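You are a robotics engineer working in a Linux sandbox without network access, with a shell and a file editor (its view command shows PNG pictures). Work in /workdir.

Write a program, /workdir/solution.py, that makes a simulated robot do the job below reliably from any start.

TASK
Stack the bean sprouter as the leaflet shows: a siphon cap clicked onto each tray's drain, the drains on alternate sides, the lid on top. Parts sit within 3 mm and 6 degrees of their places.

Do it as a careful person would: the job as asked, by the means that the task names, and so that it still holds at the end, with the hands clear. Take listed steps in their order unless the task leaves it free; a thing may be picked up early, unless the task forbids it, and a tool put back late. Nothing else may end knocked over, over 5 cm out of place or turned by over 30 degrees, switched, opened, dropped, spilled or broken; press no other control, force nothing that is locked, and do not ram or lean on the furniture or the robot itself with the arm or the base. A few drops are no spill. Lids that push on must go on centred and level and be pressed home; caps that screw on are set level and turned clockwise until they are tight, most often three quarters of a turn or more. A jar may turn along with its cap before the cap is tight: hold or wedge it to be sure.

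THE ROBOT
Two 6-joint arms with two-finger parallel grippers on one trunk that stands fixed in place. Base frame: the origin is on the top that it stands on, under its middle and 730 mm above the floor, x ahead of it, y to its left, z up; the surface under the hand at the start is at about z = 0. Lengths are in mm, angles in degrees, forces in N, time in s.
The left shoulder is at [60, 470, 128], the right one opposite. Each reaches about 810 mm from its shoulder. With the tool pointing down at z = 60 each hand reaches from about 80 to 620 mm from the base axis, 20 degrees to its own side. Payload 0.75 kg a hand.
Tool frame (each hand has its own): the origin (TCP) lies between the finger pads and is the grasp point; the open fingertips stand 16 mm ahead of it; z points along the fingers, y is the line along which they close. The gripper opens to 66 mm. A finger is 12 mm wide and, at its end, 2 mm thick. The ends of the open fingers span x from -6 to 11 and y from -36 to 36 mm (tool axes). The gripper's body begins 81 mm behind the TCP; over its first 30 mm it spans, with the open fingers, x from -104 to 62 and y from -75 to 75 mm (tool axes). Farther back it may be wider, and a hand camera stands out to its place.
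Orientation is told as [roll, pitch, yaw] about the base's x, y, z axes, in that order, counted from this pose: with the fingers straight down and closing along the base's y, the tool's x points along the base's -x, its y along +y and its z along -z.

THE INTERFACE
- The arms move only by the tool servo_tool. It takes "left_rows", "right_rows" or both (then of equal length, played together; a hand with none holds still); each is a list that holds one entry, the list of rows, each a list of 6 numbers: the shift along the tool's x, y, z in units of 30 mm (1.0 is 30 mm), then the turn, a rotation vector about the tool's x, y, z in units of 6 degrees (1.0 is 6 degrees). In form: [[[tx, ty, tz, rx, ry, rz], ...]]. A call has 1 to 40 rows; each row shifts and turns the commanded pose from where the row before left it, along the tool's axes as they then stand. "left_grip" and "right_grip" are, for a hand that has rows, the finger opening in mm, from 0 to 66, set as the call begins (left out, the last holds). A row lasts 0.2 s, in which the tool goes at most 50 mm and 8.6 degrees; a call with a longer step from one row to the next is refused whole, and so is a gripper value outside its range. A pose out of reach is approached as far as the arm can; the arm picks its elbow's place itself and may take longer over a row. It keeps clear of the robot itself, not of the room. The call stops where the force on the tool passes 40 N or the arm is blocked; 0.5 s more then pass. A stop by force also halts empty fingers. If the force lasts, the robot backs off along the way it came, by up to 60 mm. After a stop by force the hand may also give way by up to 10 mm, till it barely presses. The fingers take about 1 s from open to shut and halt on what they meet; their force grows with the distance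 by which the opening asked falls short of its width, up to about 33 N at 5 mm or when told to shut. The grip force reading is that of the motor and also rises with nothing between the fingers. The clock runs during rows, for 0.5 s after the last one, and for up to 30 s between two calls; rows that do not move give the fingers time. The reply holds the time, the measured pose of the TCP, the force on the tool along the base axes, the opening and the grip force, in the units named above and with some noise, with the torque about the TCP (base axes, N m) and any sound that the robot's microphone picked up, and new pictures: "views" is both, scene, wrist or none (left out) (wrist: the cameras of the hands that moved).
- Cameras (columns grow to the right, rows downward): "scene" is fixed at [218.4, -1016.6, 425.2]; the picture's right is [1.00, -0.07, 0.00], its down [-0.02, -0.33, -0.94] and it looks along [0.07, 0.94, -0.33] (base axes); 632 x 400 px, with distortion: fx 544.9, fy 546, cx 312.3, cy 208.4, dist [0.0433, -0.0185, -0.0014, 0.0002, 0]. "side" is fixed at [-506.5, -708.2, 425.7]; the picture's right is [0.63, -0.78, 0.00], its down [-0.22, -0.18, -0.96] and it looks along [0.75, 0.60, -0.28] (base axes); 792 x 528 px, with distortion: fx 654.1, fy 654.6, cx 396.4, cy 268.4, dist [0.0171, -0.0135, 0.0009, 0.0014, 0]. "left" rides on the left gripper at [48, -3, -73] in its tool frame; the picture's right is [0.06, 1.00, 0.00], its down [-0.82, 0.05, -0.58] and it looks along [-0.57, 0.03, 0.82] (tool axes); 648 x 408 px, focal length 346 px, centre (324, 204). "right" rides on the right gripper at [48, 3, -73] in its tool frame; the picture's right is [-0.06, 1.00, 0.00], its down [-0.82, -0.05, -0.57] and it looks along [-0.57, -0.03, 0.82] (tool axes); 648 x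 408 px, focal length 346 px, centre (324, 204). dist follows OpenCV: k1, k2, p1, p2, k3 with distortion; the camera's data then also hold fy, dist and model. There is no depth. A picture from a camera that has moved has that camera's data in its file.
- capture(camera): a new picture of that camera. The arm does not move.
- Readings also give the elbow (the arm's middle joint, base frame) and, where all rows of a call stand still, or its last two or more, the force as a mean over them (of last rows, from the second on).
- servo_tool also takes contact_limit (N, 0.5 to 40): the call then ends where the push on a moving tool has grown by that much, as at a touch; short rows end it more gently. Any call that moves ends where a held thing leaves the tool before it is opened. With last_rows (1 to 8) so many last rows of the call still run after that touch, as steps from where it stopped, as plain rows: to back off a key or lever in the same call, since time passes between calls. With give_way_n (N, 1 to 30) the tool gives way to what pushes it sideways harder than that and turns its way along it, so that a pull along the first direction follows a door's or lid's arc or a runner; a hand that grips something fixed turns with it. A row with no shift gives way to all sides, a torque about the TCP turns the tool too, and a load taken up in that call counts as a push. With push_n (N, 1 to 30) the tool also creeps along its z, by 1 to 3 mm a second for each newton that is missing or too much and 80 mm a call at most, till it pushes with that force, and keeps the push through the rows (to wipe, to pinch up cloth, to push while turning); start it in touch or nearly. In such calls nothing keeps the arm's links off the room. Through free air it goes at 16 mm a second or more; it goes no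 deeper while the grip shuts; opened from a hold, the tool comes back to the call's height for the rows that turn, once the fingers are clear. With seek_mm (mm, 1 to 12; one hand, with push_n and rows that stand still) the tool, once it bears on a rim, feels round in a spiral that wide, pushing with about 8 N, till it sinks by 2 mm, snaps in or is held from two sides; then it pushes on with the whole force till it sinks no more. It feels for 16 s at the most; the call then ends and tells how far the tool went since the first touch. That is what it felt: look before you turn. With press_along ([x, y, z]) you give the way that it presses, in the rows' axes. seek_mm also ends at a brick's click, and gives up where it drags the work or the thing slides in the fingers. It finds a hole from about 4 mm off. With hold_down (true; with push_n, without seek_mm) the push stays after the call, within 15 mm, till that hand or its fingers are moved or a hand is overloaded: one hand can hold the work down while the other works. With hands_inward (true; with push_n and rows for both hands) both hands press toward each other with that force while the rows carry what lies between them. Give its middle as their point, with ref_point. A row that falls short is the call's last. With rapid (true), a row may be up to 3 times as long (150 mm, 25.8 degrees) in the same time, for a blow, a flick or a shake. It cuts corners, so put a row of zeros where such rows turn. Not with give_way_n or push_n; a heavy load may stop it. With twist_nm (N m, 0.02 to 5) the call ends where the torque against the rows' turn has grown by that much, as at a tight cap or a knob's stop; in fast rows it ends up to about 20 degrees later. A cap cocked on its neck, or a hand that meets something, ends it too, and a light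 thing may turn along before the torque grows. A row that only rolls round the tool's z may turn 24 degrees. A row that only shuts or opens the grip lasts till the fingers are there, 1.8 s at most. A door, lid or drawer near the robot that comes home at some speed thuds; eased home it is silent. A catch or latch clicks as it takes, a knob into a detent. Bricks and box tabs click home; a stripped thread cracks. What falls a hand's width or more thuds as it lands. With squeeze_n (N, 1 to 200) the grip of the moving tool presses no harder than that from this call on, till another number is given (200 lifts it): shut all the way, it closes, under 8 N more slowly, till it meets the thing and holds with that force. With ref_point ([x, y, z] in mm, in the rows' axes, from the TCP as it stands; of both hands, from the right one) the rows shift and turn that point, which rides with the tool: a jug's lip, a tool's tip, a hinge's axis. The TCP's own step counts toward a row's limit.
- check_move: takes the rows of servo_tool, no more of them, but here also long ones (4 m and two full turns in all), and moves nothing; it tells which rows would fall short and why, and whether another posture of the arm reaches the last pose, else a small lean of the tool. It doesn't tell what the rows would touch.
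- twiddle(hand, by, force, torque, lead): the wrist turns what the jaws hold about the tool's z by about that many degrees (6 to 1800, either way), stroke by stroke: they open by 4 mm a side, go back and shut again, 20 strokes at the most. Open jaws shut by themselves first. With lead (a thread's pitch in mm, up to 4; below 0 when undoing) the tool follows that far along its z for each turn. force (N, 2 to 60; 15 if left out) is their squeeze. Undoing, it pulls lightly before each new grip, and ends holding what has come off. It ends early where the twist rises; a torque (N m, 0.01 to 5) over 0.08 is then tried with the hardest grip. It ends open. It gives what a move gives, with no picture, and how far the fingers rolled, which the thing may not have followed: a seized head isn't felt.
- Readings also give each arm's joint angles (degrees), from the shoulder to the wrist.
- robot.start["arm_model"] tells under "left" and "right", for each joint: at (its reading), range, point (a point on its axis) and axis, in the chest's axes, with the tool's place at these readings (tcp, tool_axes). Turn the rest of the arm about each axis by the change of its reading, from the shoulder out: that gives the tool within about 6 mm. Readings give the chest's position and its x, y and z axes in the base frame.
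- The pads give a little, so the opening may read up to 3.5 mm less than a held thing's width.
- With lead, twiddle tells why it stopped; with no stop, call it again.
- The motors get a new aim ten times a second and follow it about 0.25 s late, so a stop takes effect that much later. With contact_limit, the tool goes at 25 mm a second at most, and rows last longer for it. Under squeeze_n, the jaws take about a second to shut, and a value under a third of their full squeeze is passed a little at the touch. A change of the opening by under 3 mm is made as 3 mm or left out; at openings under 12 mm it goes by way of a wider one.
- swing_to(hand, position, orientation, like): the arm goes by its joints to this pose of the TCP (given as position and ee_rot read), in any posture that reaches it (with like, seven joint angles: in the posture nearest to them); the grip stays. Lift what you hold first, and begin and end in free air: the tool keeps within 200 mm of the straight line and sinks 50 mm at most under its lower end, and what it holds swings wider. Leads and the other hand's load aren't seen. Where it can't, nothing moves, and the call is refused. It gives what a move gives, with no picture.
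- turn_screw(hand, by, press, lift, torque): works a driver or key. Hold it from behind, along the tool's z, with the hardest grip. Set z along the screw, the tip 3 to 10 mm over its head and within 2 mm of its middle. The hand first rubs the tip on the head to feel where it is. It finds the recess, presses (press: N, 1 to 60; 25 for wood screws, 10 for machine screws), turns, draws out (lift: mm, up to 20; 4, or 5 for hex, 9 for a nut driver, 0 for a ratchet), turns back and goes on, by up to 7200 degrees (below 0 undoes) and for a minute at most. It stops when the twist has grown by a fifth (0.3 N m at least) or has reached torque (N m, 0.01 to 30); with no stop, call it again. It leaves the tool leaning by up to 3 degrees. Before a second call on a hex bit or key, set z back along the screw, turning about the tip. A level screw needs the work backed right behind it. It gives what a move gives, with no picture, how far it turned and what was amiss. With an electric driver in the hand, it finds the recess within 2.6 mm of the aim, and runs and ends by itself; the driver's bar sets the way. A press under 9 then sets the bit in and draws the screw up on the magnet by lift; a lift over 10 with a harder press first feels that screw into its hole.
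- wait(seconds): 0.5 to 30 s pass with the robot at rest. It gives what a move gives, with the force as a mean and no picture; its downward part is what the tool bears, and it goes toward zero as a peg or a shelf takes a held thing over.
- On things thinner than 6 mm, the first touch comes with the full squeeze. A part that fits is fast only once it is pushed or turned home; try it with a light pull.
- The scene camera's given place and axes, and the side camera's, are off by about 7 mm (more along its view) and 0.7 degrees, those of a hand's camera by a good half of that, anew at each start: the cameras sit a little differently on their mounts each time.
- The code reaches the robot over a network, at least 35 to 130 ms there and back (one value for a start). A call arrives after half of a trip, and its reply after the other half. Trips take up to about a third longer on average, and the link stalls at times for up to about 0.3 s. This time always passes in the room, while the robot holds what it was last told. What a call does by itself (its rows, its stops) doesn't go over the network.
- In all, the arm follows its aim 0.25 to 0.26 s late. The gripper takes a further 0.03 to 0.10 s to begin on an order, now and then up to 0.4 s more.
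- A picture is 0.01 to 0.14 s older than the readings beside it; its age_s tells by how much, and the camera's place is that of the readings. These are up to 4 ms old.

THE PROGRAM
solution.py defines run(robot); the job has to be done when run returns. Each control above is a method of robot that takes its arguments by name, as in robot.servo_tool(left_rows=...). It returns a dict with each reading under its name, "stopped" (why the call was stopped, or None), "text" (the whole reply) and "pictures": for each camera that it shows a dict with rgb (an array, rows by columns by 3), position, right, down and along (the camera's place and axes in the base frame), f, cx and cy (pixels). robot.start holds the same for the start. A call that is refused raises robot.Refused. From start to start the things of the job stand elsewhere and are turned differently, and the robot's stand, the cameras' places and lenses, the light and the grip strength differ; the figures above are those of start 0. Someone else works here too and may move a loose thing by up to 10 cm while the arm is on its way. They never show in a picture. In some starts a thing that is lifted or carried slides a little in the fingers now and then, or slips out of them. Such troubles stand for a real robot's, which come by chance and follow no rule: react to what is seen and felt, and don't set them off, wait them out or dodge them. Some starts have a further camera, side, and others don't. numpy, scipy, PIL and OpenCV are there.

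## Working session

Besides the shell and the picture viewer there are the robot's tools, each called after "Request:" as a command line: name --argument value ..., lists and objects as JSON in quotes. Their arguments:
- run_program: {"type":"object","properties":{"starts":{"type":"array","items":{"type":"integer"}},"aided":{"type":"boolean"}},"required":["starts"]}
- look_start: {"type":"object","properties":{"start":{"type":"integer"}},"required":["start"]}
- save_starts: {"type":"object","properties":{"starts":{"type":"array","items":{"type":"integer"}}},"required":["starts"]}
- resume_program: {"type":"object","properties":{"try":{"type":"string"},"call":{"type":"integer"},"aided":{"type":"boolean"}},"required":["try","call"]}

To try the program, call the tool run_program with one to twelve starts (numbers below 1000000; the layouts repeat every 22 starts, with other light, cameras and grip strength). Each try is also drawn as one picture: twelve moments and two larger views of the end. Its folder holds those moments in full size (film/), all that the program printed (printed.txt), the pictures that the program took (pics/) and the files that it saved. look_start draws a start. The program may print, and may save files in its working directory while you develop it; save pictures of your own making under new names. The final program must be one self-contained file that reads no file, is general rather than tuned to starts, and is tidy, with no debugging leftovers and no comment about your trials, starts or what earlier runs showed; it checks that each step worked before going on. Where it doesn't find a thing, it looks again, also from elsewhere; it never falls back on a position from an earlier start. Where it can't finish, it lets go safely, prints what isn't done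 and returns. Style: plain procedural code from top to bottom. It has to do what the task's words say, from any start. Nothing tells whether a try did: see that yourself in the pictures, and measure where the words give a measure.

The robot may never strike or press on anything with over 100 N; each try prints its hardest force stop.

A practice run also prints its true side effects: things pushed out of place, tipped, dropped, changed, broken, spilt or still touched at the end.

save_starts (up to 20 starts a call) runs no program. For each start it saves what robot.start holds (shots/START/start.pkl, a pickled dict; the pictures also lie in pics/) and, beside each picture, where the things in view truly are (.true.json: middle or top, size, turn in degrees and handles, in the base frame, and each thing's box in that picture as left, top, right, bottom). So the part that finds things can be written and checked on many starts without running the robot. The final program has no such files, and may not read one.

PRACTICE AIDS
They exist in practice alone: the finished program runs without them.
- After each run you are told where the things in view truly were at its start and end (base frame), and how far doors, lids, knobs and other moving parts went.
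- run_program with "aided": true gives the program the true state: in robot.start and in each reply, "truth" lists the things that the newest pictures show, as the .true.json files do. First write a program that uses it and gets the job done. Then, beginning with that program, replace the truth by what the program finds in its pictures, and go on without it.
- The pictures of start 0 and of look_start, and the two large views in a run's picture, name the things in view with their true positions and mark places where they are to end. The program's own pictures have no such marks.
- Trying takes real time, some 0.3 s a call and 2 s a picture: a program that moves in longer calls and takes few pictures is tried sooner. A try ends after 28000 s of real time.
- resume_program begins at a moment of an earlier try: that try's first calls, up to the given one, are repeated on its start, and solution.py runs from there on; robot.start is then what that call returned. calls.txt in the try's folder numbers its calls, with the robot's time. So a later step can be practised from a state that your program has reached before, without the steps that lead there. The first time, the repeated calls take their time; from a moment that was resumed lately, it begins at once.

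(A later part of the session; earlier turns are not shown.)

```bash
cd /workdir && cat src/p5_move.py
```

```text
# ---------------------------------------------------------------- moving and looking

def park(hand):
    return shift(270, -470 * SIDE[hand], 250) @ DOWN


def check(hand, stopped):
    if stopped:
        if 'left the tool' not in stopped:
            arm[hand]['barred'].append(joints(hand))
        raise Retry('the %s arm was stopped: %s' % (hand, stopped))


def go(hand, pose, speed=30.):
    path = find_way(hand, pose)
    if path is None:
        raise Retry('the %s hand has no free way' % hand)
    check(hand, follow(hand, path, speed))
    learn_lead(hand)


def slide(hand, pose, grip=None):
    """Moves the tool slowly on a straight line."""
    check(hand, follow(hand, line(hand, tool(hand), pose, 6.), 8., grip))


def raised(pose, height):
    return shift(0, 0, height) @ pose


def shoulder_turn(hand, q, depth):
    """The turn of the shoulder that lowers the tool by so much."""
    pose, points, axes = chain(hand, q)
    return np.degrees(-depth / np.cross(axes[1], pose[:3, 3] - points[1])[2]) * np.eye(6)[1]


def over(hand, pose, height):
    """The pose from which the shoulder alone brings the tool down to the given one."""
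    q = solve(hand, pose)
    return forward(hand, q - shoulder_turn(hand, q, height))


def lower(hand, z):
    """Lowers the tool to this height by the shoulder alone: while the other joints rest, it keeps its line."""
    state, q = arm[hand], motors(hand)
    command = solve(hand, state['command'])
    state['sense'][1] = 1
    command[1] = q[1] + lead(hand, q, state['sense'])[1] - .3
    for _ in range(2):
        step = shoulder_turn(hand, q, tool(hand)[2, 3] - z)
        stopped = send(hand, [forward(hand, command + step * share) for share in (.25, .5, .75, 1, 1)])
        command = command + step
        if stopped or not .7 < tool(hand)[2, 3] - z < 3:
            break
    return stopped


def bear_down(hand, force):
    """Adds to the joints' commands what it takes for the fingertips to push straight down harder by this force."""
    pose, points, axes = chain(hand, motors(hand))
    torque = -force * np.cross(axes, carry(pose @ PAD, [0, 0, 6]) - points)[:, 2] / 1000
    command = solve(hand, arm[hand]['command'])
    return send(hand, [forward(hand, command + share * torque / STIFFNESS) for share in (.33, .67, 1)])


def look(hand):
    """Takes a picture. A big thing in whose place it shows bare table is noted as lost."""
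    view = view_of(hand, robot.capture(camera=hand))
    for name in where:
        size = (60, 11, 8) if name == 'rack' else (65, 45, .7 * TOP[name]) if name in TOP else None
        known = name in lost + stack[:-1] + [arm[holder]['load'] for holder in HANDS]
        if size and not known and bare_share(view, where[name], *size) > .1:
            lost.append(name)
    return view


def viewpoints(hand, target, slants, distance, boxes, aim=20):
    """Poses with room round them from which the hand's camera sees the target, each with its bearing and slant."""
    shape = np.vstack([hand_points(66), load_points(hand)])
    for slant in slants:
        for bearing in range(0, 360, 15):
            pose = view_pose(hand, target, bearing, slant, distance, aim)
            q = solve(hand, pose)
            if in_range(q) > 4 and clearance(hand, [q], boxes, shape) > 22:
                yield pose, bearing, slant


def travel(hand, pose):
    """The longest way that a joint has to turn to get there."""
    return np.abs(solve(hand, pose) - joints(hand)).max()


def pinch(place, bearing, tilt):
    """Tool pose with the pads at the place. The fingers close across the bearing and point along it by the tilt."""
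    return shift(*place) @ turn(2, bearing) @ turn(1, -tilt) @ DOWN @ inverse(PAD)


def room_for(hand, pose, width, boxes, height=35):
    """The room that the hand has on its way straight down to a pose; a joint's degree to spare counts as 2 mm."""
    shape = hand_points(width)
    heights = carry(pose, shape)[:, 2]
    path = [solve(hand, raised(pose, z)) for z in (0, height / 3, height)]
    spare = 2 * min(in_range(q) for q in path)
    if heights.min() < 1 or spare < 0:
        return -1
    return min(clearance(hand, path, boxes, shape, table=False), heights[-len(BODY_POINTS):].min(), spare)


# ---------------------------------------------------------------- choosing grasps

def seat(name, lower_pose):
    return lower_pose @ shift(0, 0, TOP[BELOW[name]] - FOOT)


def plan_carry(hand, name, seats, placed=None):
    """Score, grasp and seat of the best way to take a tray by a wall, or the lid by its knob, to one of the seats."""
    best = (-99, None, None)
    boxes = obstacles(hand, [name], placed, park(OTHER[hand]))
    walls = [((0, -53.5, 35), 0), ((0, 53.5, 35), 0), ((-73.5, 0, 35), 90), ((73.5, 0, 35), 90)]
    for place, along in [((0, 0, 20), 0)] if name == 'lid' else walls:
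        for bearing in (along, along + 180):
            for tilt in (0, -10, 10, -20, 20, -30, 30):
                grasp = pinch(place, bearing, tilt)
                start = where[name] @ grasp
                room = min(room_for(hand, start, 34, boxes, 60), room_for(hand, raised(start, 45), 66, boxes, 0))
                for pose in seats if room > 4 else ():
                    least = min(room, room_for(hand, pose @ grasp, 26, boxes))
                    way = np.abs(solve(hand, start) - solve(hand, pose @ grasp)).max()
                    score = min(least, 26) - abs(tilt) / 4 - way / 40 - along / 9 + whim(1)
                    if least > 4 and score > best[0]:
                        best = score, grasp, pose
    return best


def posture(pose):
    """1 for a cap that stands on its mouth, -1 for one on its closed end, 0 for one that lies."""
    return int(pose[2, 2] / .85)


def cap_grasps(name, tilts, boxes, hand='right'):
    """Room, opening, tool pose and the cap's pose, with its y along the jaws, for each grasp; the roomiest first."""
    pose, grasps = where[name], []
    if posture(pose):
        sides = [(bearing, 18) for bearing in range(0, 360, 30)]
    else:
        sides = [(heading(pose[:3, 2]) + turned, size) for turned, size in ((0, 18), (180, 18), (90, 23), (270, 23))]
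    for bearing, size in sides:
        cap = shift(*pose[:3, 3]) @ turn(2, bearing) @ turn(1, 90 - 90 * posture(pose)) if posture(pose) else pose
        for tilt in tilts:
            tips = 6 * np.cos(np.radians(tilt)) + 5 * abs(np.sin(np.radians(tilt)))
            place = pose[:3, 3] + (5.5 * UP if posture(pose) else 2 * (size == 18) * pose[:3, 2] + (tips - 6) * UP)
            for higher in (0, 3):
                grasp = pinch(place + higher * UP, bearing, tilt)
                room, width = max((min(room_for(hand, grasp, size + 2 * gap, boxes), gap), size + 2 * gap)
                                  for gap in (13, 7, 4))
                if room > 0:
                    grasps.append((room - 2 * higher - (size - 18) / 2 - (tilt / 30) ** 2, width, grasp, cap))
                if room > 5:
                    break
    return sorted(grasps, key=lambda grasp: -grasp[0])


def free_spots(near, boxes):
    """Places on the table with room round them, the nearest first."""
    spots = np.array([(x, y, 9.) for x in range(130, 480, 30) for y in range(-530, -40, 30)])
    spots = spots[distances(spots, boxes) > 32]
    return spots[np.argsort(np.linalg.norm(spots - near, axis=1))]


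def plan_standing(name, boxes, later):
    """Opening, grasp, cap pose and goal of a move that stands a lying cap on its mouth; None if there is none.

    The goal is clear of the later obstacles too.
    """
    if posture(where[name]):
        return None
    for room, width, grasp, cap in cap_grasps(name, (45, 50, -45), boxes):
        held = inverse(grasp) @ cap
        if room < 5 or carry(shift(0, 0, CAP_LENGTH / 2) @ inverse(held), hand_points(width))[:, 2].min() < 3:
            continue
        for x, y, _ in free_spots(cap[:3, 3], later):
            if max(room_for('right', pinch((x, y, 17), bearing, 0), 44, later) for bearing in (0, 90, 270)) > 15:
                goals = [shift(x, y, CAP_LENGTH / 2) @ turn(2, spin) for spin in range(0, 360, 30)]
                rooms = [min(room_for('right', goal @ inverse(held), 36, boxes), 18) for goal in goals]
                if max(rooms) > 9:
                    ways = [np.abs(solve('right', goal @ inverse(held)) - solve('right', grasp)).max() for goal in goals]
                    return width, grasp, cap, goals[np.argmax(rooms - np.divide(ways, 50))]
    return None


def plan_laying(hand, name, boxes, later):
    """The same for a move that lays a cap where the right hand can stand it up later."""
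    tilts = (45, -45) if posture(where[name]) else range(-60, 61, 15)
    for _, width, grasp, cap in cap_grasps(name, tilts, boxes, hand)[:8]:
        held = inverse(grasp) @ cap
        for spot in free_spots(cap[:3, 3], later):
            for yaw in range(0, 360, 30):
                if min(room_for('right', pinch(spot + 2 * UP, yaw + off, 45), 44, later) for off in (-12, 12)) > 13:
                    for spin in (0, 180):
                        goal = cap_frame(spot, -turn(2, yaw)[:3, 0]) @ turn(2, spin)
                        if room_for(hand, goal @ inverse(held), 36, boxes) > 10:
                            return width, grasp, cap, goal
    return None


def best_spin(drain, held, boxes):
    """The room that there is to bring a held cap down on the top of a drain, and the turn of its mouth for that."""
    goals = [drain @ turn(2, spin) for spin in range(0, 360, 15)]
    rooms = [room_for('right', goal @ shift(0, 0, -5) @ inverse(held), 28, boxes, 72) for goal in goals]
    return max(rooms), goals[np.argmax(rooms)]


def plan_fitting(name, tray, boxes):
    """Opening, grasp and cap pose for taking a standing cap to a tray's drain; None if there are none."""
    best, plan = 3, None
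    for tilt in (0, 10, -10, 20, -20, 30) if posture(where[name]) == 1 else ():
        for room, width, grasp, cap in cap_grasps(name, [tilt], boxes)[:1]:
            score = min(best_spin(where[tray] @ shift(*DRAIN), inverse(grasp) @ cap, boxes)[0], 2 * room, 24) - abs(tilt) / 5
            if score > best:
                best, plan = score, (width, grasp, cap)
    return plan
```

```bash
cd /workdir && cat src/p3_vision.py
```

```text
# ---------------------------------------------------------------- pictures

TABLE_COLOUR = np.array([104., 127., 153.])
LUMA = np.array([.299, .587, .114], np.float32)
HUES = {'green': (75, 150, .25), 'yellow': (38, 68, .3), 'orange': (8, 31, .27), 'rack': (20, 45, .2),
        'cap': (-22, 8, .35)}


def view_of(hand, reply):
    """A hand camera's picture with the arm's posture at that moment."""
    picture = reply['pictures'][hand]
    camera = from_axes(picture['right'], picture['down'], picture['along'], picture['position'])
    return {'hand': hand, 'rgb': picture['rgb'], 'f': picture['f'], 'centre': np.array([picture['cx'], picture['cy']]),
            'q': solve(hand, camera @ inverse(MOUNT[hand])), 'width': opening(hand), 'masks': {}}


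def tool_of(view):
    return forward(view['hand'], view['q'] + bend(view['hand'], view['q']))


def camera_of(view):
    return tool_of(view) @ arm[view['hand']]['mount']


def project(view, points):
    return points[..., :2] / np.maximum(points[..., 2:], 1) * view['f'] + view['centre']


def pixels(image, places):
    """The image at these places; zero outside of it."""
    places = (np.atleast_3d(places.T).T - .5).astype(np.float32) if places.ndim == 2 else (places - .5).astype(np.float32)
    return cv2.remap(image, places[..., 0], places[..., 1], cv2.INTER_LINEAR)


def balance(views):
    """Channel gains that give the table, the commonest bluish colour above the fingertips, its usual tint."""
    colours = np.vstack([view['rgb'][:110:2, ::4].reshape(-1, 3) for view in views]).astype(np.float32)
    colours = colours[(colours.min(1) > 45) & (colours.max(1) < 245)]
    tint = np.log(colours[:, [0, 2]] / colours[:, 1:2])
    tint = tint[tint[:, 1] > tint[:, 0]]
    counts, reds, blues = np.histogram2d(*tint.T, bins=60, range=[[-.6, .3], [-.3, .6]])
    i, j = np.unravel_index(cv2.GaussianBlur(counts, (0, 0), 1.5).argmax(), counts.shape)
    red, blue = np.exp(np.median(tint[np.hypot(*(tint - [reds[i], blues[j]]).T) < .07], 0))
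    return (TABLE_COLOUR / TABLE_COLOUR[1] / [red, 1, blue]).astype(np.float32)


def image_of(view):
    if 'image' not in view:
        gain = arm[view['hand']]['gain']
        view['image'] = np.minimum(view['rgb'] * gain, 255 * gain.min())
    return view['image']


def hide(view, mask, points):
    """Clears the mask where points that are given in the tool frame block the view."""
    seen = carry(inverse(arm[view['hand']]['mount']), points)
    hull = cv2.convexHull(project(view, seen[seen[:, 2] > 8]).astype(np.int32))
    cv2.fillConvexPoly(mask, hull, 0)
    cv2.polylines(mask, [hull], True, 0, 9)


def mask_of(view, kind):
    """1 where the picture has this kind's colour, else 0. Kind 'open' is all that the fingers leave in sight."""
    kind = 'white' if kind in ('dish', 'lid') else kind.rstrip('012')
    if kind in view['masks']:
        return view['masks'][kind]
    if kind == 'open':
        mask = np.zeros(view['rgb'].shape[:2], np.uint8)
        mask[3:-3, 3:-3] = 1
        for finger in np.split(hand_points(view['width'])[:-len(BODY_POINTS)], 2):
            hide(view, mask, finger)
    else:
        smooth = cv2.GaussianBlur(image_of(view), (0, 0), .8)
        hue, saturation, value = cv2.split(cv2.cvtColor(smooth / 255, cv2.COLOR_RGB2HSV))
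        blueness = np.log((smooth[..., 2] + 3) / (smooth[..., 0] + 3))
        if kind == 'table':
            mask = (blueness > .22) & (hue > 180) & (hue < 240) & (view['rgb'].min(2) < 225)
        elif kind == 'white':
            mask = (blueness < .2) & (saturation < .3) & (value > .3) | (view['rgb'].min(2) > 240)
        else:
            low, high, least = HUES[kind]
            if kind in ('orange', 'yellow'):
                glare = cv2.dilate(view['rgb'][..., 0], np.ones((3, 3))) > 245
                high, least = high + 20 * glare * (kind == 'orange'), least - .17 * glare
            mask = ((hue - low) % 360 < high - low) & (saturation > least) & (value > .1)
    view['masks'][kind] = mask.astype(np.float32)
    return view['masks'][kind]


def peak(strength, offsets):
    """Place and height of each row's highest inner maximum."""
    k = strength[:, 1:-1].argmax(1) + 1
    before, at, after = (strength[np.arange(len(k)), k + d] for d in (-1, 0, 1))
    fraction = np.clip(.5 * (before - after) / np.minimum(before - 2 * at + after, -1e-6), -1, 1)
    return offsets[k] + fraction * (offsets[1] - offsets[0]), at * (at >= before) * (at >= after)


def fall(profile):
    return profile[:, :-4] + profile[:, 1:-3] - profile[:, 3:-1] - profile[:, 4:]


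def across(image, places, normals, offsets):
    return pixels(image, places[:, None] + normals[:, None] * offsets[:, None])


def fit_edges(view, pose, points, edges, normals, prior, spread, scale):
    """Pose in the camera's frame that lays model points on edges. Gives it, the misses and its information."""
    for _ in range(4):
        seen = carry(pose, points)
        miss = ((project(view, seen) - edges) * normals).sum(1)
        slope = np.column_stack([normals, -(normals * seen[:, :2]).sum(1) / seen[:, 2]]) * view['f'] / seen[:, 2:]
        slope = slope @ pose[:3, :3]
        slope = np.column_stack([slope, np.radians(np.cross(points, slope))])
        weight = 1 / (1 + (miss / scale) ** 2) ** 2 / scale ** 2
        information = slope.T @ (slope * weight[:, None])
        pull = slope.T @ (weight * miss) + to_steps(inverse(prior) @ pose) / spread ** 2
        pose = pose @ from_steps(-np.linalg.solve(information + np.diag(1 / spread ** 2), pull))
    return pose, miss, information


def find_mount(views):
    """The camera's place on the gripper, from the edges of the open fingers."""
    view, points, tangents = views[0], [], []
    corners = np.array([(8.32, 0, 15.93), (-1.43, 0, 15.93), (-21.83, 5.68, -40), (15.68, 17.39, -20), (8.32, 2.14, 15.93)])
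    for side in (-1, 1):
        placed = (corners + [0, np.mean([v['width'] for v in views]) / 2, 0]) * [1, side, 1]
        for a, b, count in ((0, 1, 10), (1, 2, 24), (3, 4, 20)):
            points.append(placed[a] + np.linspace(.12, .88, count)[:, None] * (placed[b] - placed[a]))
            tangents.append(np.tile(side * (placed[b] - placed[a]), (count, 1)))
    points, tangents = np.vstack(points), np.vstack(tangents)
    grey = cv2.GaussianBlur(np.mean([np.sqrt(v['rgb'].mean(2)) for v in views], 0).astype(np.float32), (0, 0), .7)
    pose = prior = inverse(MOUNT[view['hand']])
    for reach in (45, 30, 15, 8, 4, 2, 2):
        places = project(view, carry(pose, points))
        along = unit(project(view, carry(pose, points + .01 * tangents)) - places)
        normals, offsets = along[:, ::-1] * [-1, 1], np.arange(-reach - 2, reach + 2.1, .5)
        profile = across(grey, places, normals, offsets)
        offset, strength = peak(-fall(profile) * (profile[:, :-4] > 1.5), offsets[2:-2])
        edges = places + normals * offset[:, None]
        good = (strength > 1.2) & (edges > 5).all(1) & (edges < 2 * view['centre'] - 5).all(1)
        pose, _, _ = fit_edges(view, pose, points[good], edges[good], normals[good], prior,
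                               np.array([5, 5, 5, .4, .4, .4]), reach / 4)
    return inverse(pose)


# ---------------------------------------------------------------- outlines of things

def ring(half_x, half_y, radius, z, count=4):
    angles = np.radians(np.linspace(0, 90, count) + 90 * np.arange(4)[:, None])
    corners = np.array([(1, 1), (-1, 1), (-1, -1), (1, -1)]) * [half_x - radius, half_y - radius]
    flat = (corners[:, None] + radius * np.stack([np.cos(angles), np.sin(angles)], -1)).reshape(-1, 2)
    return np.column_stack([flat, np.full(len(flat), z)])


def outline(name, z):
    """Points whose hull is a thing's shape. At height z its foot may be sunk in a tray below."""
    if name.startswith('cap'):
        return np.vstack([ring(r, r, r, at, 7) for r, at in ((8.4, -11.5), (9, -10.9), (9, 10.5), (8, 11.5))])
    top, corner = (TOP[name], 1) if name == 'lid' else (TOP[name] - .7, 5)
    foot = 3 if name == 'dish' else FOOT
    sunk = np.clip(TOP[BELOW[name]] + where[BELOW[name]][2, 3] - z, 0, FOOT) if name in BELOW and z > 25 else 0
    return np.vstack([ring(74.6, 54.6, corner - .6, top), ring(75.2, 55.2, corner, top - .6),
                      ring(75.2, 55.2, corner, foot + .6), ring(74.6, 54.6, corner - .6, foot), ring(71, 51, .5, sunk, 2)])


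def silhouette(view, pose, model, step):
    """Points along the model's silhouette: in its own frame, in the picture, and their outward normals."""
    seen = carry(pose, model)
    flat = project(view, seen)
    a = cv2.convexHull(flat.astype(np.float32), returnPoints=False)[:, 0]
    b = np.roll(a, -1)
    run = flat[b] - flat[a]
    length = np.r_[0, np.cumsum(np.linalg.norm(run, axis=1))]
    at = np.arange(0, length[-1], max(step, length[-1] / 600))
    k = np.searchsorted(length, at, side='right') - 1
    share = (at - length[k]) / (length[k + 1] - length[k])
    share = share * seen[a[k], 2] / (share * seen[a[k], 2] + (1 - share) * seen[b[k], 2])
    points = model[a[k]] + share[:, None] * (model[b[k]] - model[a[k]])
    places, normals = project(view, carry(pose, points)), unit(run[k])[:, ::-1] * [1, -1]
    return points, places, normals * np.sign(((places - flat.mean(0)) * normals).sum(1))[:, None]


def edge_offsets(view, name, places, normals, heights, reach):
    """Where the edge lies along each normal. Colour finds it; brightness, which is sharper, places it.

    A tray's rim ends where its gleam ends, and its wall where the dark seam below it begins.
    """
    offsets = np.arange(-reach - 4, reach + 4.1, .5)
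    profile = across(image_of(view), places, normals, offsets)
    darkening, offsets = fall(330 * (profile / 255) ** 2.2 @ LUMA), offsets[2:-2]
    offset, strength = peak(np.abs(darkening[:, 4:-4]), offsets[4:-4])
    if name in ('dish', 'lid'):
        return offset, strength
    tint = profile[:, 2:-2] - (profile[:, 2:-2] @ LUMA)[..., None]
    tint = (tint * unit(tint[:, :3].mean(1) - tint[:, -3:].mean(1))[:, None]).sum(2)
    rough, contrast = peak(2 * fall(tint)[:, 2:-2], offsets[4:-4])
    rim, seam = heights > 42, (heights < 7) & (name in ('yellow', 'orange'))
    sharp = (strength > 30) & (np.abs(offset - rough) < 1.2) & ~rim
    expected = rough + np.where(rim, .9, -.7)
    dark, fading = peak(np.maximum(darkening, 0) * (np.abs(offsets - expected[:, None]) < 2.7), offsets)
    fading = fading * (rim | seam) * (np.abs(dark - expected) < 2.1)
    offset = np.where(sharp, offset, rough + .3)
    return (offset + (dark - offset) * fading ** 2 / (fading ** 2 + 18 ** 2),
            np.max([contrast, sharp * strength, fading], 0))


def band_share(view, kind, region):
    """The share of this colour in a band just within the region's border."""
    band = (np.abs(cv2.distanceTransform(region, cv2.DIST_L2, 3) - 14) < 10) * mask_of(view, 'open')
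    return (band * mask_of(view, kind)).sum() / (band.sum() + 1)


def strays(view, name, places, z):
    """Whether a silhouette has bare table within it or, if the table is its background, the thing's colour round it."""
    inside = cv2.fillConvexPoly(np.zeros(view['rgb'].shape[:2], np.uint8), cv2.convexHull(places.astype(np.int32)), 1)
    weight = (z < 20 and name not in stack[:-1]) * (1 if name in TRAYS else .3)
    return band_share(view, 'table', inside) + weight * band_share(view, name, 1 - inside) > .07


def fit_outline(view, name, guess, spread, reaches=(24, 12, 6)):
    """Fits a thing's silhouette, first to its colour's mask and then to the picture's edges."""
    model, mask, free = outline(name, guess[2, 3]), mask_of(view, name), mask_of(view, 'open')
    pose = prior = inverse(camera_of(view)) @ guess
    spread, step = np.array(spread, float), 1.5 if name.startswith('cap') else 3
    if carry(pose, model)[:, 2].min() < 5:
        return None
    for reach in reaches:
        points, places, normals = silhouette(view, pose, model, 2 * step)
        offsets = np.arange(-reach - 4, reach + 5.)
        sums = np.cumsum(across(mask, places, normals, offsets), 1)
        drop = 2 * sums[:, 4:-4] - sums[:, :-8] - sums[:, 8:]
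        k = (drop - np.abs(offsets[4:-4]) / reach).argmax(1)
        edges = places + normals * (offsets[4:-4][k, None] + .5)
        good = (drop[np.arange(len(k)), k] > 2.8) & (pixels(free, edges)[0] > .9)
        if good.sum() < 12:
            return None
        pose, _, _ = fit_edges(view, pose, points[good], edges[good], normals[good], prior, spread, reach / 2.5)
    for reach in (3, 2, 2):
        points, places, normals = silhouette(view, pose, model, step)
        offset, strength = edge_offsets(view, name, places, normals, points[:, 2], reach)
        edges = places + normals * offset[:, None]
        inside, outside = across(mask, edges, normals, np.array([-3., 3.])).T
        good = (strength > 16) & (inside > .5) & (outside < .5) & (pixels(free, edges)[0] > .9)
        if good.sum() < 20:
            return None
        pose, miss, information = fit_edges(view, pose, points[good], edges[good], normals[good], prior, spread, reach / 2)
    hits, in_sight = (np.abs(miss) < 1).sum(), (pixels(free, places)[0] > .9).sum()
    if name in TOP and hits < .85 * in_sight and strays(view, name, places, guess[2, 3]):
        return None
    return {'view': view, 'name': name, 'seen': pose, 'pose': camera_of(view) @ pose, 'information': information,
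            'match': hits / max(in_sight, 1), 'whole': hits / len(points),
            'edges': edges[good], 'normals': normals[good], 'points': points[good], 'miss': miss}


VENTS = np.array([(side * 44.8 + 6.3 * k, y, TOP['lid']) for side in (-1, 1) for y in (-24.1, 24.1) for k in range(-2, 3)])


def fit_lid(view, guess, spread):
    """Fits the lid by its dark vents, which show against any background, and by as much of its outline as shows."""
    grey, pose = view['rgb'].mean(2).astype(np.float32), inverse(camera_of(view)) @ guess
    prior, dark = pose, cv2.morphologyEx(grey, cv2.MORPH_BLACKHAT, np.ones((9, 9)))

    def scan(image, middles, half_x, half_y):
        steps = np.stack(np.meshgrid(np.arange(-half_x, half_x + .1, .5), np.arange(-half_y, half_y + .1, .5), [0.]), -1)
        steps = steps.reshape(-1, 3)
        return steps, pixels(image, project(view, carry(pose, middles[:, None] + steps)))

    steps, seen = scan(cv2.GaussianBlur(dark, (0, 0), 4), VENTS, 24, 24)
    pose = pose @ shift(*steps[np.sqrt(seen).sum(0).argmax()])
    for reach, scale in ((8, 4), (8, 2), (2, .7), (2, .5), (2, .5)):
        steps, seen = scan(cv2.GaussianBlur(dark, (0, 0), 1), VENTS, reach, reach / 2)
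        middles = VENTS + np.repeat(steps[seen.reshape(4, 5, -1).sum(1).argmax(1)], 5, 0)
        steps, seen = scan(grey, middles, 3.5, 13.5)
        least, usual = np.percentile(seen[:, (np.abs(steps) > [2.7, 12.7, 1]).any(1)], [5, 50], axis=1)
        weight = np.maximum(.92 - seen / (usual[:, None] + 1), 0)
        good = (least > .7 * usual) & (usual > .5 * usual.max()) & (weight.mean(1) > .02)
        if good.sum() < 8:
            return None
        middles = middles[good] + weight[good] @ steps / weight[good].sum(1)[:, None]
        vents = (np.repeat(VENTS[good], 2, 0), np.repeat(project(view, carry(pose, middles)), 2, 0),
                 np.tile(np.eye(2), (good.sum(), 1)))
        points, places, normals = silhouette(view, pose, outline('lid', guess[2, 3]), 10)
        offset, strength = edge_offsets(view, 'lid', places, normals, points[:, 2], 3)
        clear = (strength > 30) & (points[:, 2] > 8) & (pixels(mask_of(view, 'open'), places)[0] > .9) & (scale < 1)
        rim = points[clear], (places + normals * offset[:, None])[clear], normals[clear]
        pose, miss, _ = fit_edges(view, pose, *map(np.vstack, zip(vents, rim)), prior, np.array(spread, float), scale)
    return {'pose': camera_of(view) @ pose, 'match': np.sum(np.abs(miss[:2 * good.sum()]) < .6) / VENTS[:, :2].size,
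            'whole': 1, 'edges': np.vstack([vents[1], rim[1]]), 'miss': miss, 'seen': pose, 'name': 'lid'}


def hole_offset(view, pose):
    """How far the grey hole of a tray's drain lies from where this pose has it; None if it does not show."""
    steps = np.stack(np.meshgrid(np.arange(-24, 24, .25), np.arange(-12, 12, .25), [0.]), -1)[:, :, 0]
    patch = pixels(image_of(view), project(view, carry(inverse(camera_of(view)) @ pose, DRAIN - UP + steps)))
    colour = cv2.GaussianBlur(np.ptp(patch, axis=2), (0, 0), 1)
    radius = np.hypot(*np.mgrid[-4:4.1:.25, -4:4.1:.25])
    around = cv2.erode(colour, (np.abs(radius - 3.6) < .3).astype(np.uint8), borderValue=0)
    within = cv2.blur(colour, (9, 9))
    score = (around - within) / (around + within + 10)
    near = np.linalg.norm(steps - steps.reshape(-1, 3)[score.argmax()], axis=2) < 3.4
    weight = near * np.maximum(np.median(colour[near]) / 2 + np.percentile(colour[near], 80) / 4 - colour, 0)
    return np.average(steps.reshape(-1, 3), 0, weight.ravel() + 1e-9) if score.max() > .3 else None


# ---------------------------------------------------------------- the table from above

CELL = 4.
GRID = np.stack(np.meshgrid(np.arange(-40, 700, CELL), np.arange(-640, 600, CELL), [0.]), -1)[:, :, 0]


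def from_above(view, kind, heights):
    """Map of the table: 1 where the view shows this colour at all of the heights, -1 where it does not, else 0."""
    back, ground = inverse(camera_of(view)), []
    signed = (2 * mask_of(view, kind) - 1) * mask_of(view, 'open')
    for z in heights:
        seen = carry(back, GRID + z * UP)
        ground.append(pixels(signed, project(view, seen)) * (seen[..., 2] > 20) * (seen[..., 2] < 560))
    return np.min(ground, 0)


def best_box(evidence, half_x, half_y, border=16):
    """Pose of the rectangle that best fills the evidence and has none of it round about."""
    reach = int((np.hypot(half_x, half_y) + border) / CELL) + 1
    x, y = CELL * np.mgrid[-reach:reach + 1, -reach:reach + 1][::-1]
    best, place = -9, None
    for yaw in range(0, 180, 6):
        c, s = np.cos(np.radians(yaw)), np.sin(np.radians(yaw))
        beyond = np.maximum(np.abs(c * x + s * y) - half_x, np.abs(c * y - s * x) - half_y)
        inner, rim, outer = beyond < 0, (beyond < 0) & (beyond > -border), (beyond > 0) & (beyond < border)
        kernel = (inner / inner.sum() + rim / rim.sum() - outer / outer.sum()) / 3
        _, score, _, (column, row) = cv2.minMaxLoc(cv2.filter2D(evidence, -1, kernel, borderType=cv2.BORDER_CONSTANT))
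        if score > best:
            best, place = score, shift(*GRID[row, column]) @ turn(2, yaw)
    return place
```

```bash
cd /workdir && cat src/p4_survey.py src/p4b_caps.py src/dev.py; cat tools/harness.py tools/mk.sh; sed -n 252,290p src/p6_steps.py
```

```text
def map_of(views, kind, heights):
    maps = np.array([from_above(view, kind, heights) for view in views])
    return maps.sum(0) / (np.abs(maps).sum(0) + .5)


def in_picture(view, point, margin=0):
    seen = carry(inverse(camera_of(view)), point)
    place = project(view, seen)
    return 20 < seen[2] < 520 and (place > margin).all() and (place < 2 * view['centre'] - margin).all()


def good_fits(views, name, guess, spread, reaches=(24, 12, 6)):
    fits = [fit_outline(view, name, guess, spread, reaches) for view in views if in_picture(view, guess[:3, 3], -40)]
    return [fit for fit in fits if fit and fit['match'] > .5 and fit['whole'] > .3]


def merit(fit):
    return fit['whole'] * fit['match'] ** 2


def facing(pose, like):
    """A box's pose or the same turned half round, whichever is nearer to the other pose."""
    return pose if pose[:3, 0] @ like[:3, 0] > 0 else pose @ turn(2, 180)


# ---------------------------------------------------------------- calibration

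SAG_USUAL = np.array([0, 0, -.3, .5, .5, 0])
SAG_SPREAD = np.array([.01, .3, .5, .7, .7, .01])


def calibrate(fits):
    """Finds the joints' zero errors and sag, and the places of the things on the table, that suit all fits."""
    names = sorted({fit['name'] for fit in fits})
    spread = np.r_[np.tile(np.r_[np.full(6, 2.), SAG_SPREAD], 2), np.full(3 * len(names), 1e3)]
    for tolerance in (300, 100, 30, 12, 12, 12, 12):
        normal = np.diag(1 / spread ** 2)
        pull = np.concatenate([np.r_[arm[hand]['zero'], arm[hand]['sag'] - SAG_USUAL] for hand in HANDS])
        pull = np.r_[pull, np.zeros(3 * len(names))] / spread ** 2
        for fit in fits:
            hand, q = fit['view']['hand'], fit['view']['q']
            pose, points, axes = chain(hand, q + bend(hand, q))
            seen = pose @ arm[hand]['mount'] @ fit['seen']
            turned = seen[:3, :3]
            miss = to_steps(inverse(facing(where[fit['name']], seen)) @ seen)
            by_joint = np.hstack([np.radians(np.cross(axes, seen[:3, 3] - points)) @ turned, axes @ turned]).T
            slope = np.zeros((6, len(spread)))
            first, thing = 12 * HANDS.index(hand), 24 + 3 * names.index(fit['name'])
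            slope[:, first:first + 12] = np.hstack([by_joint, by_joint * gravity(hand, q)])
            slope[:3, thing:thing + 2], slope[5, thing + 2] = -turned[:2].T, -1
            noise = np.linalg.inv(fit['information'] + np.eye(6) / 400) + .1 ** 2 * by_joint @ by_joint.T
            weight = np.linalg.inv(noise)
            fit['misfit'] = miss @ weight @ miss
            weight /= 1 + fit['misfit'] / tolerance
            normal += slope.T @ weight @ slope
            pull += slope.T @ weight @ miss
        step = -np.linalg.solve(normal, pull)
        for hand, change in zip(HANDS, step[:24].reshape(2, 2, 6)):
            arm[hand].update(zero=arm[hand]['zero'] + change[0], sag=arm[hand]['sag'] + change[1])
        for name, (x, y, yaw) in zip(names, step[24:].reshape(-1, 3)):
            where[name] = shift(x, y, 0) @ where[name] @ turn(2, yaw)


def blank_out(evidence, pose, half_x, half_y):
    inside = (np.abs(carry(inverse(pose), GRID)[..., :2]) < [half_x, half_y]).all(2)
    return np.where(inside, -1, evidence).astype(np.float32)


def table_area(views):
    """Map with 1 on the table and 0 beside it."""
    bare = cv2.morphologyEx((map_of(views, 'table', (0,)) > .3).astype(np.uint8), cv2.MORPH_OPEN, np.ones((7, 7)))
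    return cv2.fillConvexPoly(np.zeros(bare.shape, np.float32), cv2.convexHull(cv2.findNonZero(bare)), 1)


def find_box(views, name, area, spread, z=0.):
    """Of the rectangles of a thing's colour at this height, the one that its outline suits best: score, pose and fits."""
    evidence = np.where(area > 0, map_of(views, name, (z + FLOOR, z + TOP[name] - 1)), -.5).astype(np.float32)
    best = .5, None, []
    for _ in range(3):
        guess = shift(0, 0, z) @ best_box(evidence, 75, 55)
        evidence = blank_out(evidence, guess, 75, 55)
        fits = good_fits(views, name, guess, spread, (45, 24, 12, 6) if spread[0] > 10 else (24, 12, 6))
        fits = [fit for fit in fits if abs(fit['pose'][2, 3] - z) < 4 * spread[2] and lean(fit['pose']) < 4 * spread[3]]
        score = sum(map(merit, fits))
        if score > best[0]:
            best = score, guess, fits
    return best


def sprout_side(views, name, pose):
    """How much more ragged the tray's floor is at its -x end, where the sprouts lie, than at its drain's end."""
    x, y = np.mgrid[22:58:4., -28:29:4.].reshape(2, -1)
    patch, votes = np.column_stack([x, y, np.full(len(x), 14.)]), []
    for view in views:
        camera = camera_of(view)
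        eye, ends = carry(inverse(pose), camera[:3, 3]), []
        grey = np.log(image_of(view).mean(2) + 8)
        ragged = np.abs(cv2.GaussianBlur(grey, (0, 0), .9) - cv2.GaussianBlur(grey, (0, 0), 2.5))
        for points in (patch * [-1, 1, 1], patch):
            at_rim = points + (eye - points) * (TOP[name] - 14) / (eye[2] - 14)
            places = project(view, carry(inverse(camera) @ pose, points))
            seen = (np.abs(at_rim[:, :2]) < [68, 48]).all(1) & (pixels(mask_of(view, 'open'), places)[0] > .9)
            if seen.mean() > .3 and eye[2] > 60 and np.linalg.norm(eye) < 480:
                ends.append(np.median(pixels(ragged, places)[0][seen]) + .003)
        if len(ends) == 2:
            votes.append(np.log(ends[0] / ends[1]))
    return float(np.sum(votes))


def note_rack(views, area):
    evidence = np.where(area > 0, map_of(views, 'rack', (9,)), -.5)
    for name in TOP:
        evidence = blank_out(evidence, where[name], 80, 60) if name in where else evidence
    where['rack'] = best_box(evidence, 70, 20)


def make_sense_of(views):
    """Calibrates both arms on the pictures and notes where the big things are."""
    for hand in HANDS:
        own = [view for view in views if view['hand'] == hand]
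        arm[hand]['gain'] = balance(own)
        arm[hand]['mount'] = find_mount(own)
    fits = []
    for names, spread in ((TRAYS, (20, 20, 15, 5, 5, 8)), (('dish', 'lid'), (8, 8, 4, 1.5, 1.5, 5))):
        area = table_area(views)
        for name in names:
            _, where[name], found = find_box(views, name, area, spread)
            fits += found
            if not found:
                del where[name]
        calibrate(fits)
    for _ in range(2):
        calibrate([fit for name in TOP if name in where for fit in good_fits(views, name, where[name], (8, 8, 6, 2, 2, 4))])
    for name in TRAYS:
        if name in where and sprout_side(views, name, where[name]) < 0:
            where[name] = where[name] @ turn(2, 180)
    pose = best_box(-map_of(views, 'table', (0,)), 210, 96.5)
    where['leaflet'] = facing(pose, turn(2, heading(pose[:3, 3]) - 90))
    note_rack(views, area)


def bare_share(view, pose, half_x, half_y, z):
    """The share of a rectangle in whose place the view shows bare table."""
    x, y = np.mgrid[-1:1:15j, -1:1:11j].reshape(2, -1)
    seen = carry(inverse(camera_of(view)) @ pose, np.column_stack([x * half_x, y * half_y, z + 0 * x]))
    bare = pixels(mask_of(view, 'table') * mask_of(view, 'open'), project(view, seen))[0]
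    return np.mean(bare * (seen[:, 2] > 20) * (seen[:, 2] < 450))


# ---------------------------------------------------------------- finding the caps

CAP_SPREAD = np.array([5., 5, 5, 15, 15, 15])


def cap_frame(place, axis):
    """A cap's pose from its middle and the way to its closed end; where it lies, y is level."""
    level_axis = unit(np.cross(UP, axis) + [0, 1e-3, 0])
    return from_axes(np.cross(level_axis, axis), level_axis, axis, place)


def red_patches(view, kind='cap'):
    """Each red patch's ray in the camera's frame and its area, both for a depth of 1."""
    mask = (mask_of(view, kind) * mask_of(view, 'open')).astype(np.uint8)
    _, _, stats, middles = cv2.connectedComponentsWithStats(mask)
    return [(np.r_[(middle + .5 - view['centre']) / view['f'], 1], area / view['f'] ** 2)
            for middle, area in zip(middles[1:], stats[1:, 4]) if area > 30]


def cap_fits(views, guess, reach=14, kind='cap'):
    """Fits of a cap's outline to the red patch that lies nearest to the guess in each view."""
    fits = []
    for view in views:
        camera = camera_of(view)
        seen = carry(inverse(camera), guess[:3, 3])
        ways = [ray * seen[2] - seen for ray, area in red_patches(view, kind) if 100 < area * seen[2] ** 2 < 1100]
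        way = min(ways, key=np.linalg.norm, default=None)
        if way is not None and np.linalg.norm(way) < reach:
            fits.append(fit_outline(view, kind, shift(*camera[:3, :3] @ way) @ guess, CAP_SPREAD, (6, 4)))
    return [fit for fit in fits if fit and fit['match'] > .5 and fit['whole'] > .35]


def blend(fits, guess, spread):
    """The pose that suits the guess and all fits, the cameras' places being a little unsure."""
    normal, pull = np.diag(1 / np.square(spread)), np.zeros(6)
    for fit in fits:
        noise = np.linalg.inv(fit['information'] / 4 + np.diag(.1 / CAP_SPREAD ** 2)) + np.diag([1, 1, 1, .2, .2, .2])
        normal, pull = normal + np.linalg.inv(noise), pull + np.linalg.solve(noise, to_steps(inverse(guess) @ fit['pose']))
    pose = guess @ from_steps(np.linalg.solve(normal, pull))
    return cap_frame(pose[:3, 3], pose[:3, 2])


def bore_vote(fit):
    """Above 0 if the end in sight bears out that the bore is at -z, below 0 if it is the other way round."""
    view, seen = fit['view'], fit['seen']
    facing_us = -seen[:3, 2] @ unit(seen[:3, 3])
    end, red = np.sign(facing_us) * CAP_LENGTH / 2, image_of(view)[..., 0]
    rim, middle = (pixels(red, project(view, carry(seen, np.vstack([ring(r, r, r, end) for r in radii]))))
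                   for radii in ((7,), (1, 2, 3)))
    dark = np.log((np.percentile(rim, 30) + 5) / (np.percentile(middle, 20) + 5))
    return float(np.clip(.4 - 5 * dark, -2, 1) * np.sign(facing_us) * max(abs(facing_us) - .3, 0) ** 2 * 800 / seen[2, 3])


def fit_cap(views, place):
    """A cap's pose near this place and how sure it is which end is which; None if no cap is there."""
    views = sorted((v for v in views if in_picture(v, place)), key=lambda v: np.linalg.norm(camera_of(v)[:3, 3] - place))[:6]
    best, found = .35, None
    for axis in [turn(2, yaw)[:3, 0] for yaw in range(0, 180, 30)] + [UP]:
        pose = cap_frame(place, axis)
        for _ in range(2):
            fits = cap_fits(views, pose)
            pose = blend(fits, pose, 3 * CAP_SPREAD)
        score = sum(fit['whole'] * np.exp(-np.sum((fit['pose'][:3, 2] - pose[:3, 2]) ** 2) / .05) for fit in fits)
        if score > best:
            best, found = score, (pose, sum(bore_vote(fit) for fit in fits))
    if found and found[1] < 0:
        return cap_frame(found[0][:3, 3], -found[0][:3, 2]), -found[1]
    return found


def resting_place(eye, way):
    """Where a cap that is seen in this direction would lie: in a tray or on the table."""
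    for name in sorted((name for name in TOP if name in where), key=lambda name: -where[name][2, 3]):
        place = eye + way * (where[name][2, 3] + FLOOR + CAP_RADIUS - eye[2]) / way[2]
        if (np.abs(carry(inverse(where[name]), place)[:2]) < [75, 55]).all():
            return place
    return eye + way * (CAP_RADIUS - eye[2]) / way[2]


def red_places(views):
    """Places where the views show something red of a cap's size, the most often seen first."""
    places, leaflet = [], as_boxes([(where['leaflet'], *solid) for solid in solids('leaflet')])
    for view in views:
        camera = camera_of(view)
        for ray, area in red_patches(view):
            eye, way = camera[:3, 3], camera[:3, :3] @ ray
            place = resting_place(eye, way)
            depth = (place - eye) @ camera[:3, 2]
            if (0 < depth < 500 and 60 < area * depth ** 2 < 1100 and place[0] < 640 and place[1] > -595
                    and distances(np.linspace(eye, place, 30), leaflet).min() > 0):
                places.append(place)
    places, found = np.reshape(places, (-1, 3)), []
    while len(places):
        near = np.linalg.norm(places[:, None] - places, axis=2) < 13
        group = near[near.sum(1).argmax()]
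        found.append(np.median(places[group], 0))
        places = places[~group]
    return found


# ---- development wrapper
import pickle, time, os, sys, traceback
LOG=[]; DEV={'tag':''}
np.set_printoptions(suppress=True,precision=1,linewidth=170,legacy='1.25')
class Logged:
    def __init__(s,r): s.r=r; s.start=r.start; s.Refused=r.Refused; LOG.append(dict(name='start',args={},r=r.start,tag=''))
    def __getattr__(s,name):
        def call(**a):
            r=getattr(s.r,name)(**a)
            LOG.append(dict(name=name,args=a,r=r,tag=DEV['tag'],cmd={h:arm[h].get('command') for h in HANDS},where=dict(where),arm={h:dict(arm[h]) for h in HANDS},state=(list(stack),list(capped),list(lost))))
            if r.get('truth'): DEV['truth']=r['truth']
            if r.get('stopped') or r.get('heard'): note('!!',(r.get('stopped') or '')[:90],r.get('heard',''))
            return r
        return call
def truth(name): return [t for t in DEV['truth'] or [] if name in t['name']]
def cap_truth(tray):
    t=truth(tray); c=truth('siphon')
    if not t or not c: return ''
    d=carry(shift(*t[0]['centre'])@turn(2,t[0]['yaw']),[45,0,2]); c=min(c,key=lambda c:np.linalg.norm(c['centre']-d))
    return 'T%s t%d'%(c['centre']-d+[0,0,-11.5],c['tilt'])
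def shear():
    T={n:t for t in DEV['truth'] or [] for n in ('dish','green','yellow','orange','lid') if n in t['name']}
    if len(T)<5: return ''
    c=np.array(T['dish']['centre'])
    return 'T%s '%c[:2]+' '.join('%d:%d'%tuple(np.subtract(T[n]['centre'],c)[:2]) for n in ('green','yellow','orange','lid'))+' z%d'%T['lid']['centre'][2]
def start_number(): return int(os.getcwd().split('start')[-1].split('_')[0])
NOTES=[]
def note(*a): NOTES.append(" ".join(" ".join(str(x) for x in (len(LOG)-1,)+a).replace("array(","").replace("(","").replace(")","").replace(",","").split()))
_print=print
def print(*a): note('>>',*a); _print(len(LOG)-1,*a)
_run=run
def run(r):
    DEV['truth']=r.start.get('truth')
    try: _run(Logged(r))
    except Exception: note(traceback.format_exc()); raise
    finally:
        pickle.dump(LOG,open('log.pkl','wb')); open('notes.txt','w').write('\n'.join(NOTES)+'\n')
def restore(run,k):
    L=pickle.load(open('/workdir/runs/%s/log.pkl'%run,'rb')); e=L[k]; where.update(e['where']); reading.update([x for x in L[:k+1] if x['name']!='capture'][-1]['r']); stack[:],capped[:],lost[:]=e['state']
    for h in HANDS:
        arm[h].update(e['arm'][h])
        if e['r'].get('stopped') and h+'_rows' in e['args']: arm[h].update(command=forward(h,motors(h)),bias=np.zeros(6))
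import sys; sys.path.insert(0,'/workdir/tools')
from data import *
LAY=pickle.load(open('/workdir/tmp/layouts.pkl','rb'))
def put(S,h,pose):
    S.reading[h+'_position']=pose[:3,3]; S.reading[h+'_ee_rot']=S.Rotation.from_matrix((pose@S.inverse(S.DOWN))[:3,:3]).as_euler('xyz',degrees=True); S.reading[h+'_grip_width']=66.
def setup(S,st,n=0,caps=False,rng=None):
    """layout st with n trays stacked"""
    P=LAY[st]; S.where.clear(); S.stack[:]=['dish']; S.capped[:]=[]; S.lost[:]=[]
    for h in S.HANDS: put(S,h,S.park(h)); S.arm[h].update(load=None,grip=66)
    for k,p in P.items():
        if k.startswith('cap'):
            if caps: S.where[k]=S.cap_frame(np.array(p['centre']),S.turn(2,rng.uniform(0,360))[:3,0])
        else: S.where[k]=p.copy()
    S.where['leaflet']=S.facing(S.where['leaflet'],S.turn(2,-90))
    for t in S.TRAYS[:n]:
        S.where[t]=S.seat(t,S.where[S.BELOW[t]])@S.turn(2,180); S.stack.append(t)
cd /workdir; python3 tools/build.py p1_arm p2_plan p3_vision p4_survey p4b_caps p5_move p6_steps "$@" dev; python3 -c "import solution"
python3 tools/lint.py
        raise Retry('no grasp takes the %s to its seat' % name)
    note('plan', hand, '%.0f' % score, (grasp @ PAD)[:3, 3], '%.0f' % lean(grasp @ DOWN))
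    return hand, grasp, goal


def take_box(hand, name, grasp):
    go(hand, raised(where[name] @ grasp, 45))
    fit = fit_outline(look(hand), name, where[name], (8, 8, 2, 1, 1, 4), (20, 10, 6))
    note('above', fit and (to_steps(inverse(where[name]) @ fit['pose']), round(fit['match'], 2), round(fit['whole'], 2)))
    if not fit or fit['match'] < .4 or np.linalg.norm(fit['pose'][:3, 3] - where[name][:3, 3]) > 9:
        miss(name)
    expect_nothing_moved()
    take(hand, name, where[name] @ grasp, 40 if name == 'lid' else 34, 16 if name == 'lid' else 3, where[name])


def watch_pose(eye, name, holder):
    """Where the idle hand goes to see the other one, whose tool is at the holder's pose, set a part on the stack."""
    lower_pose = where[BELOW[name]]
    target = lower_pose[:3, 3] + 40 * UP
    other_hand = np.vstack([carry(raised(holder, z), hand_points(40)) for z in (0, 45)])

    def cost(viewpoint):
        pose, bearing, slant = viewpoint
        beside = np.abs(carry(inverse(lower_pose) @ pose, MOUNT[eye][:3, 3])[:2]) - [75, 55]
        grazing = np.clip(np.minimum(beside + 20, 65 - beside), 0, 25).sum()
        room = distances(other_hand, as_boxes(arm_boxes(eye, pose))).min()
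        behind = abs(wrap(bearing - heading(holder[:3, 3] - target))) * (name != 'lid')
        return (grazing + behind / 8 + abs(slant - 45) / 2 + max(0, 15 - in_range(solve(eye, pose)))
                + 2 * max(0, 30 - room) + whim(4))

    options = viewpoints(eye, target, (35, 45, 55), 320, obstacles(eye, other_at=holder), 33 if name == 'lid' else 27)
    pose = next((pose for pose, _, _ in sorted(options, key=cost)[:6] if find_way(eye, pose)), None)
    if pose is None:
        raise Retry('the %s hand has no room to watch' % eye)
    return pose


def wiggle(hand, goal, radius):
    """Takes the load round its goal in a spiral that dies away."""
```

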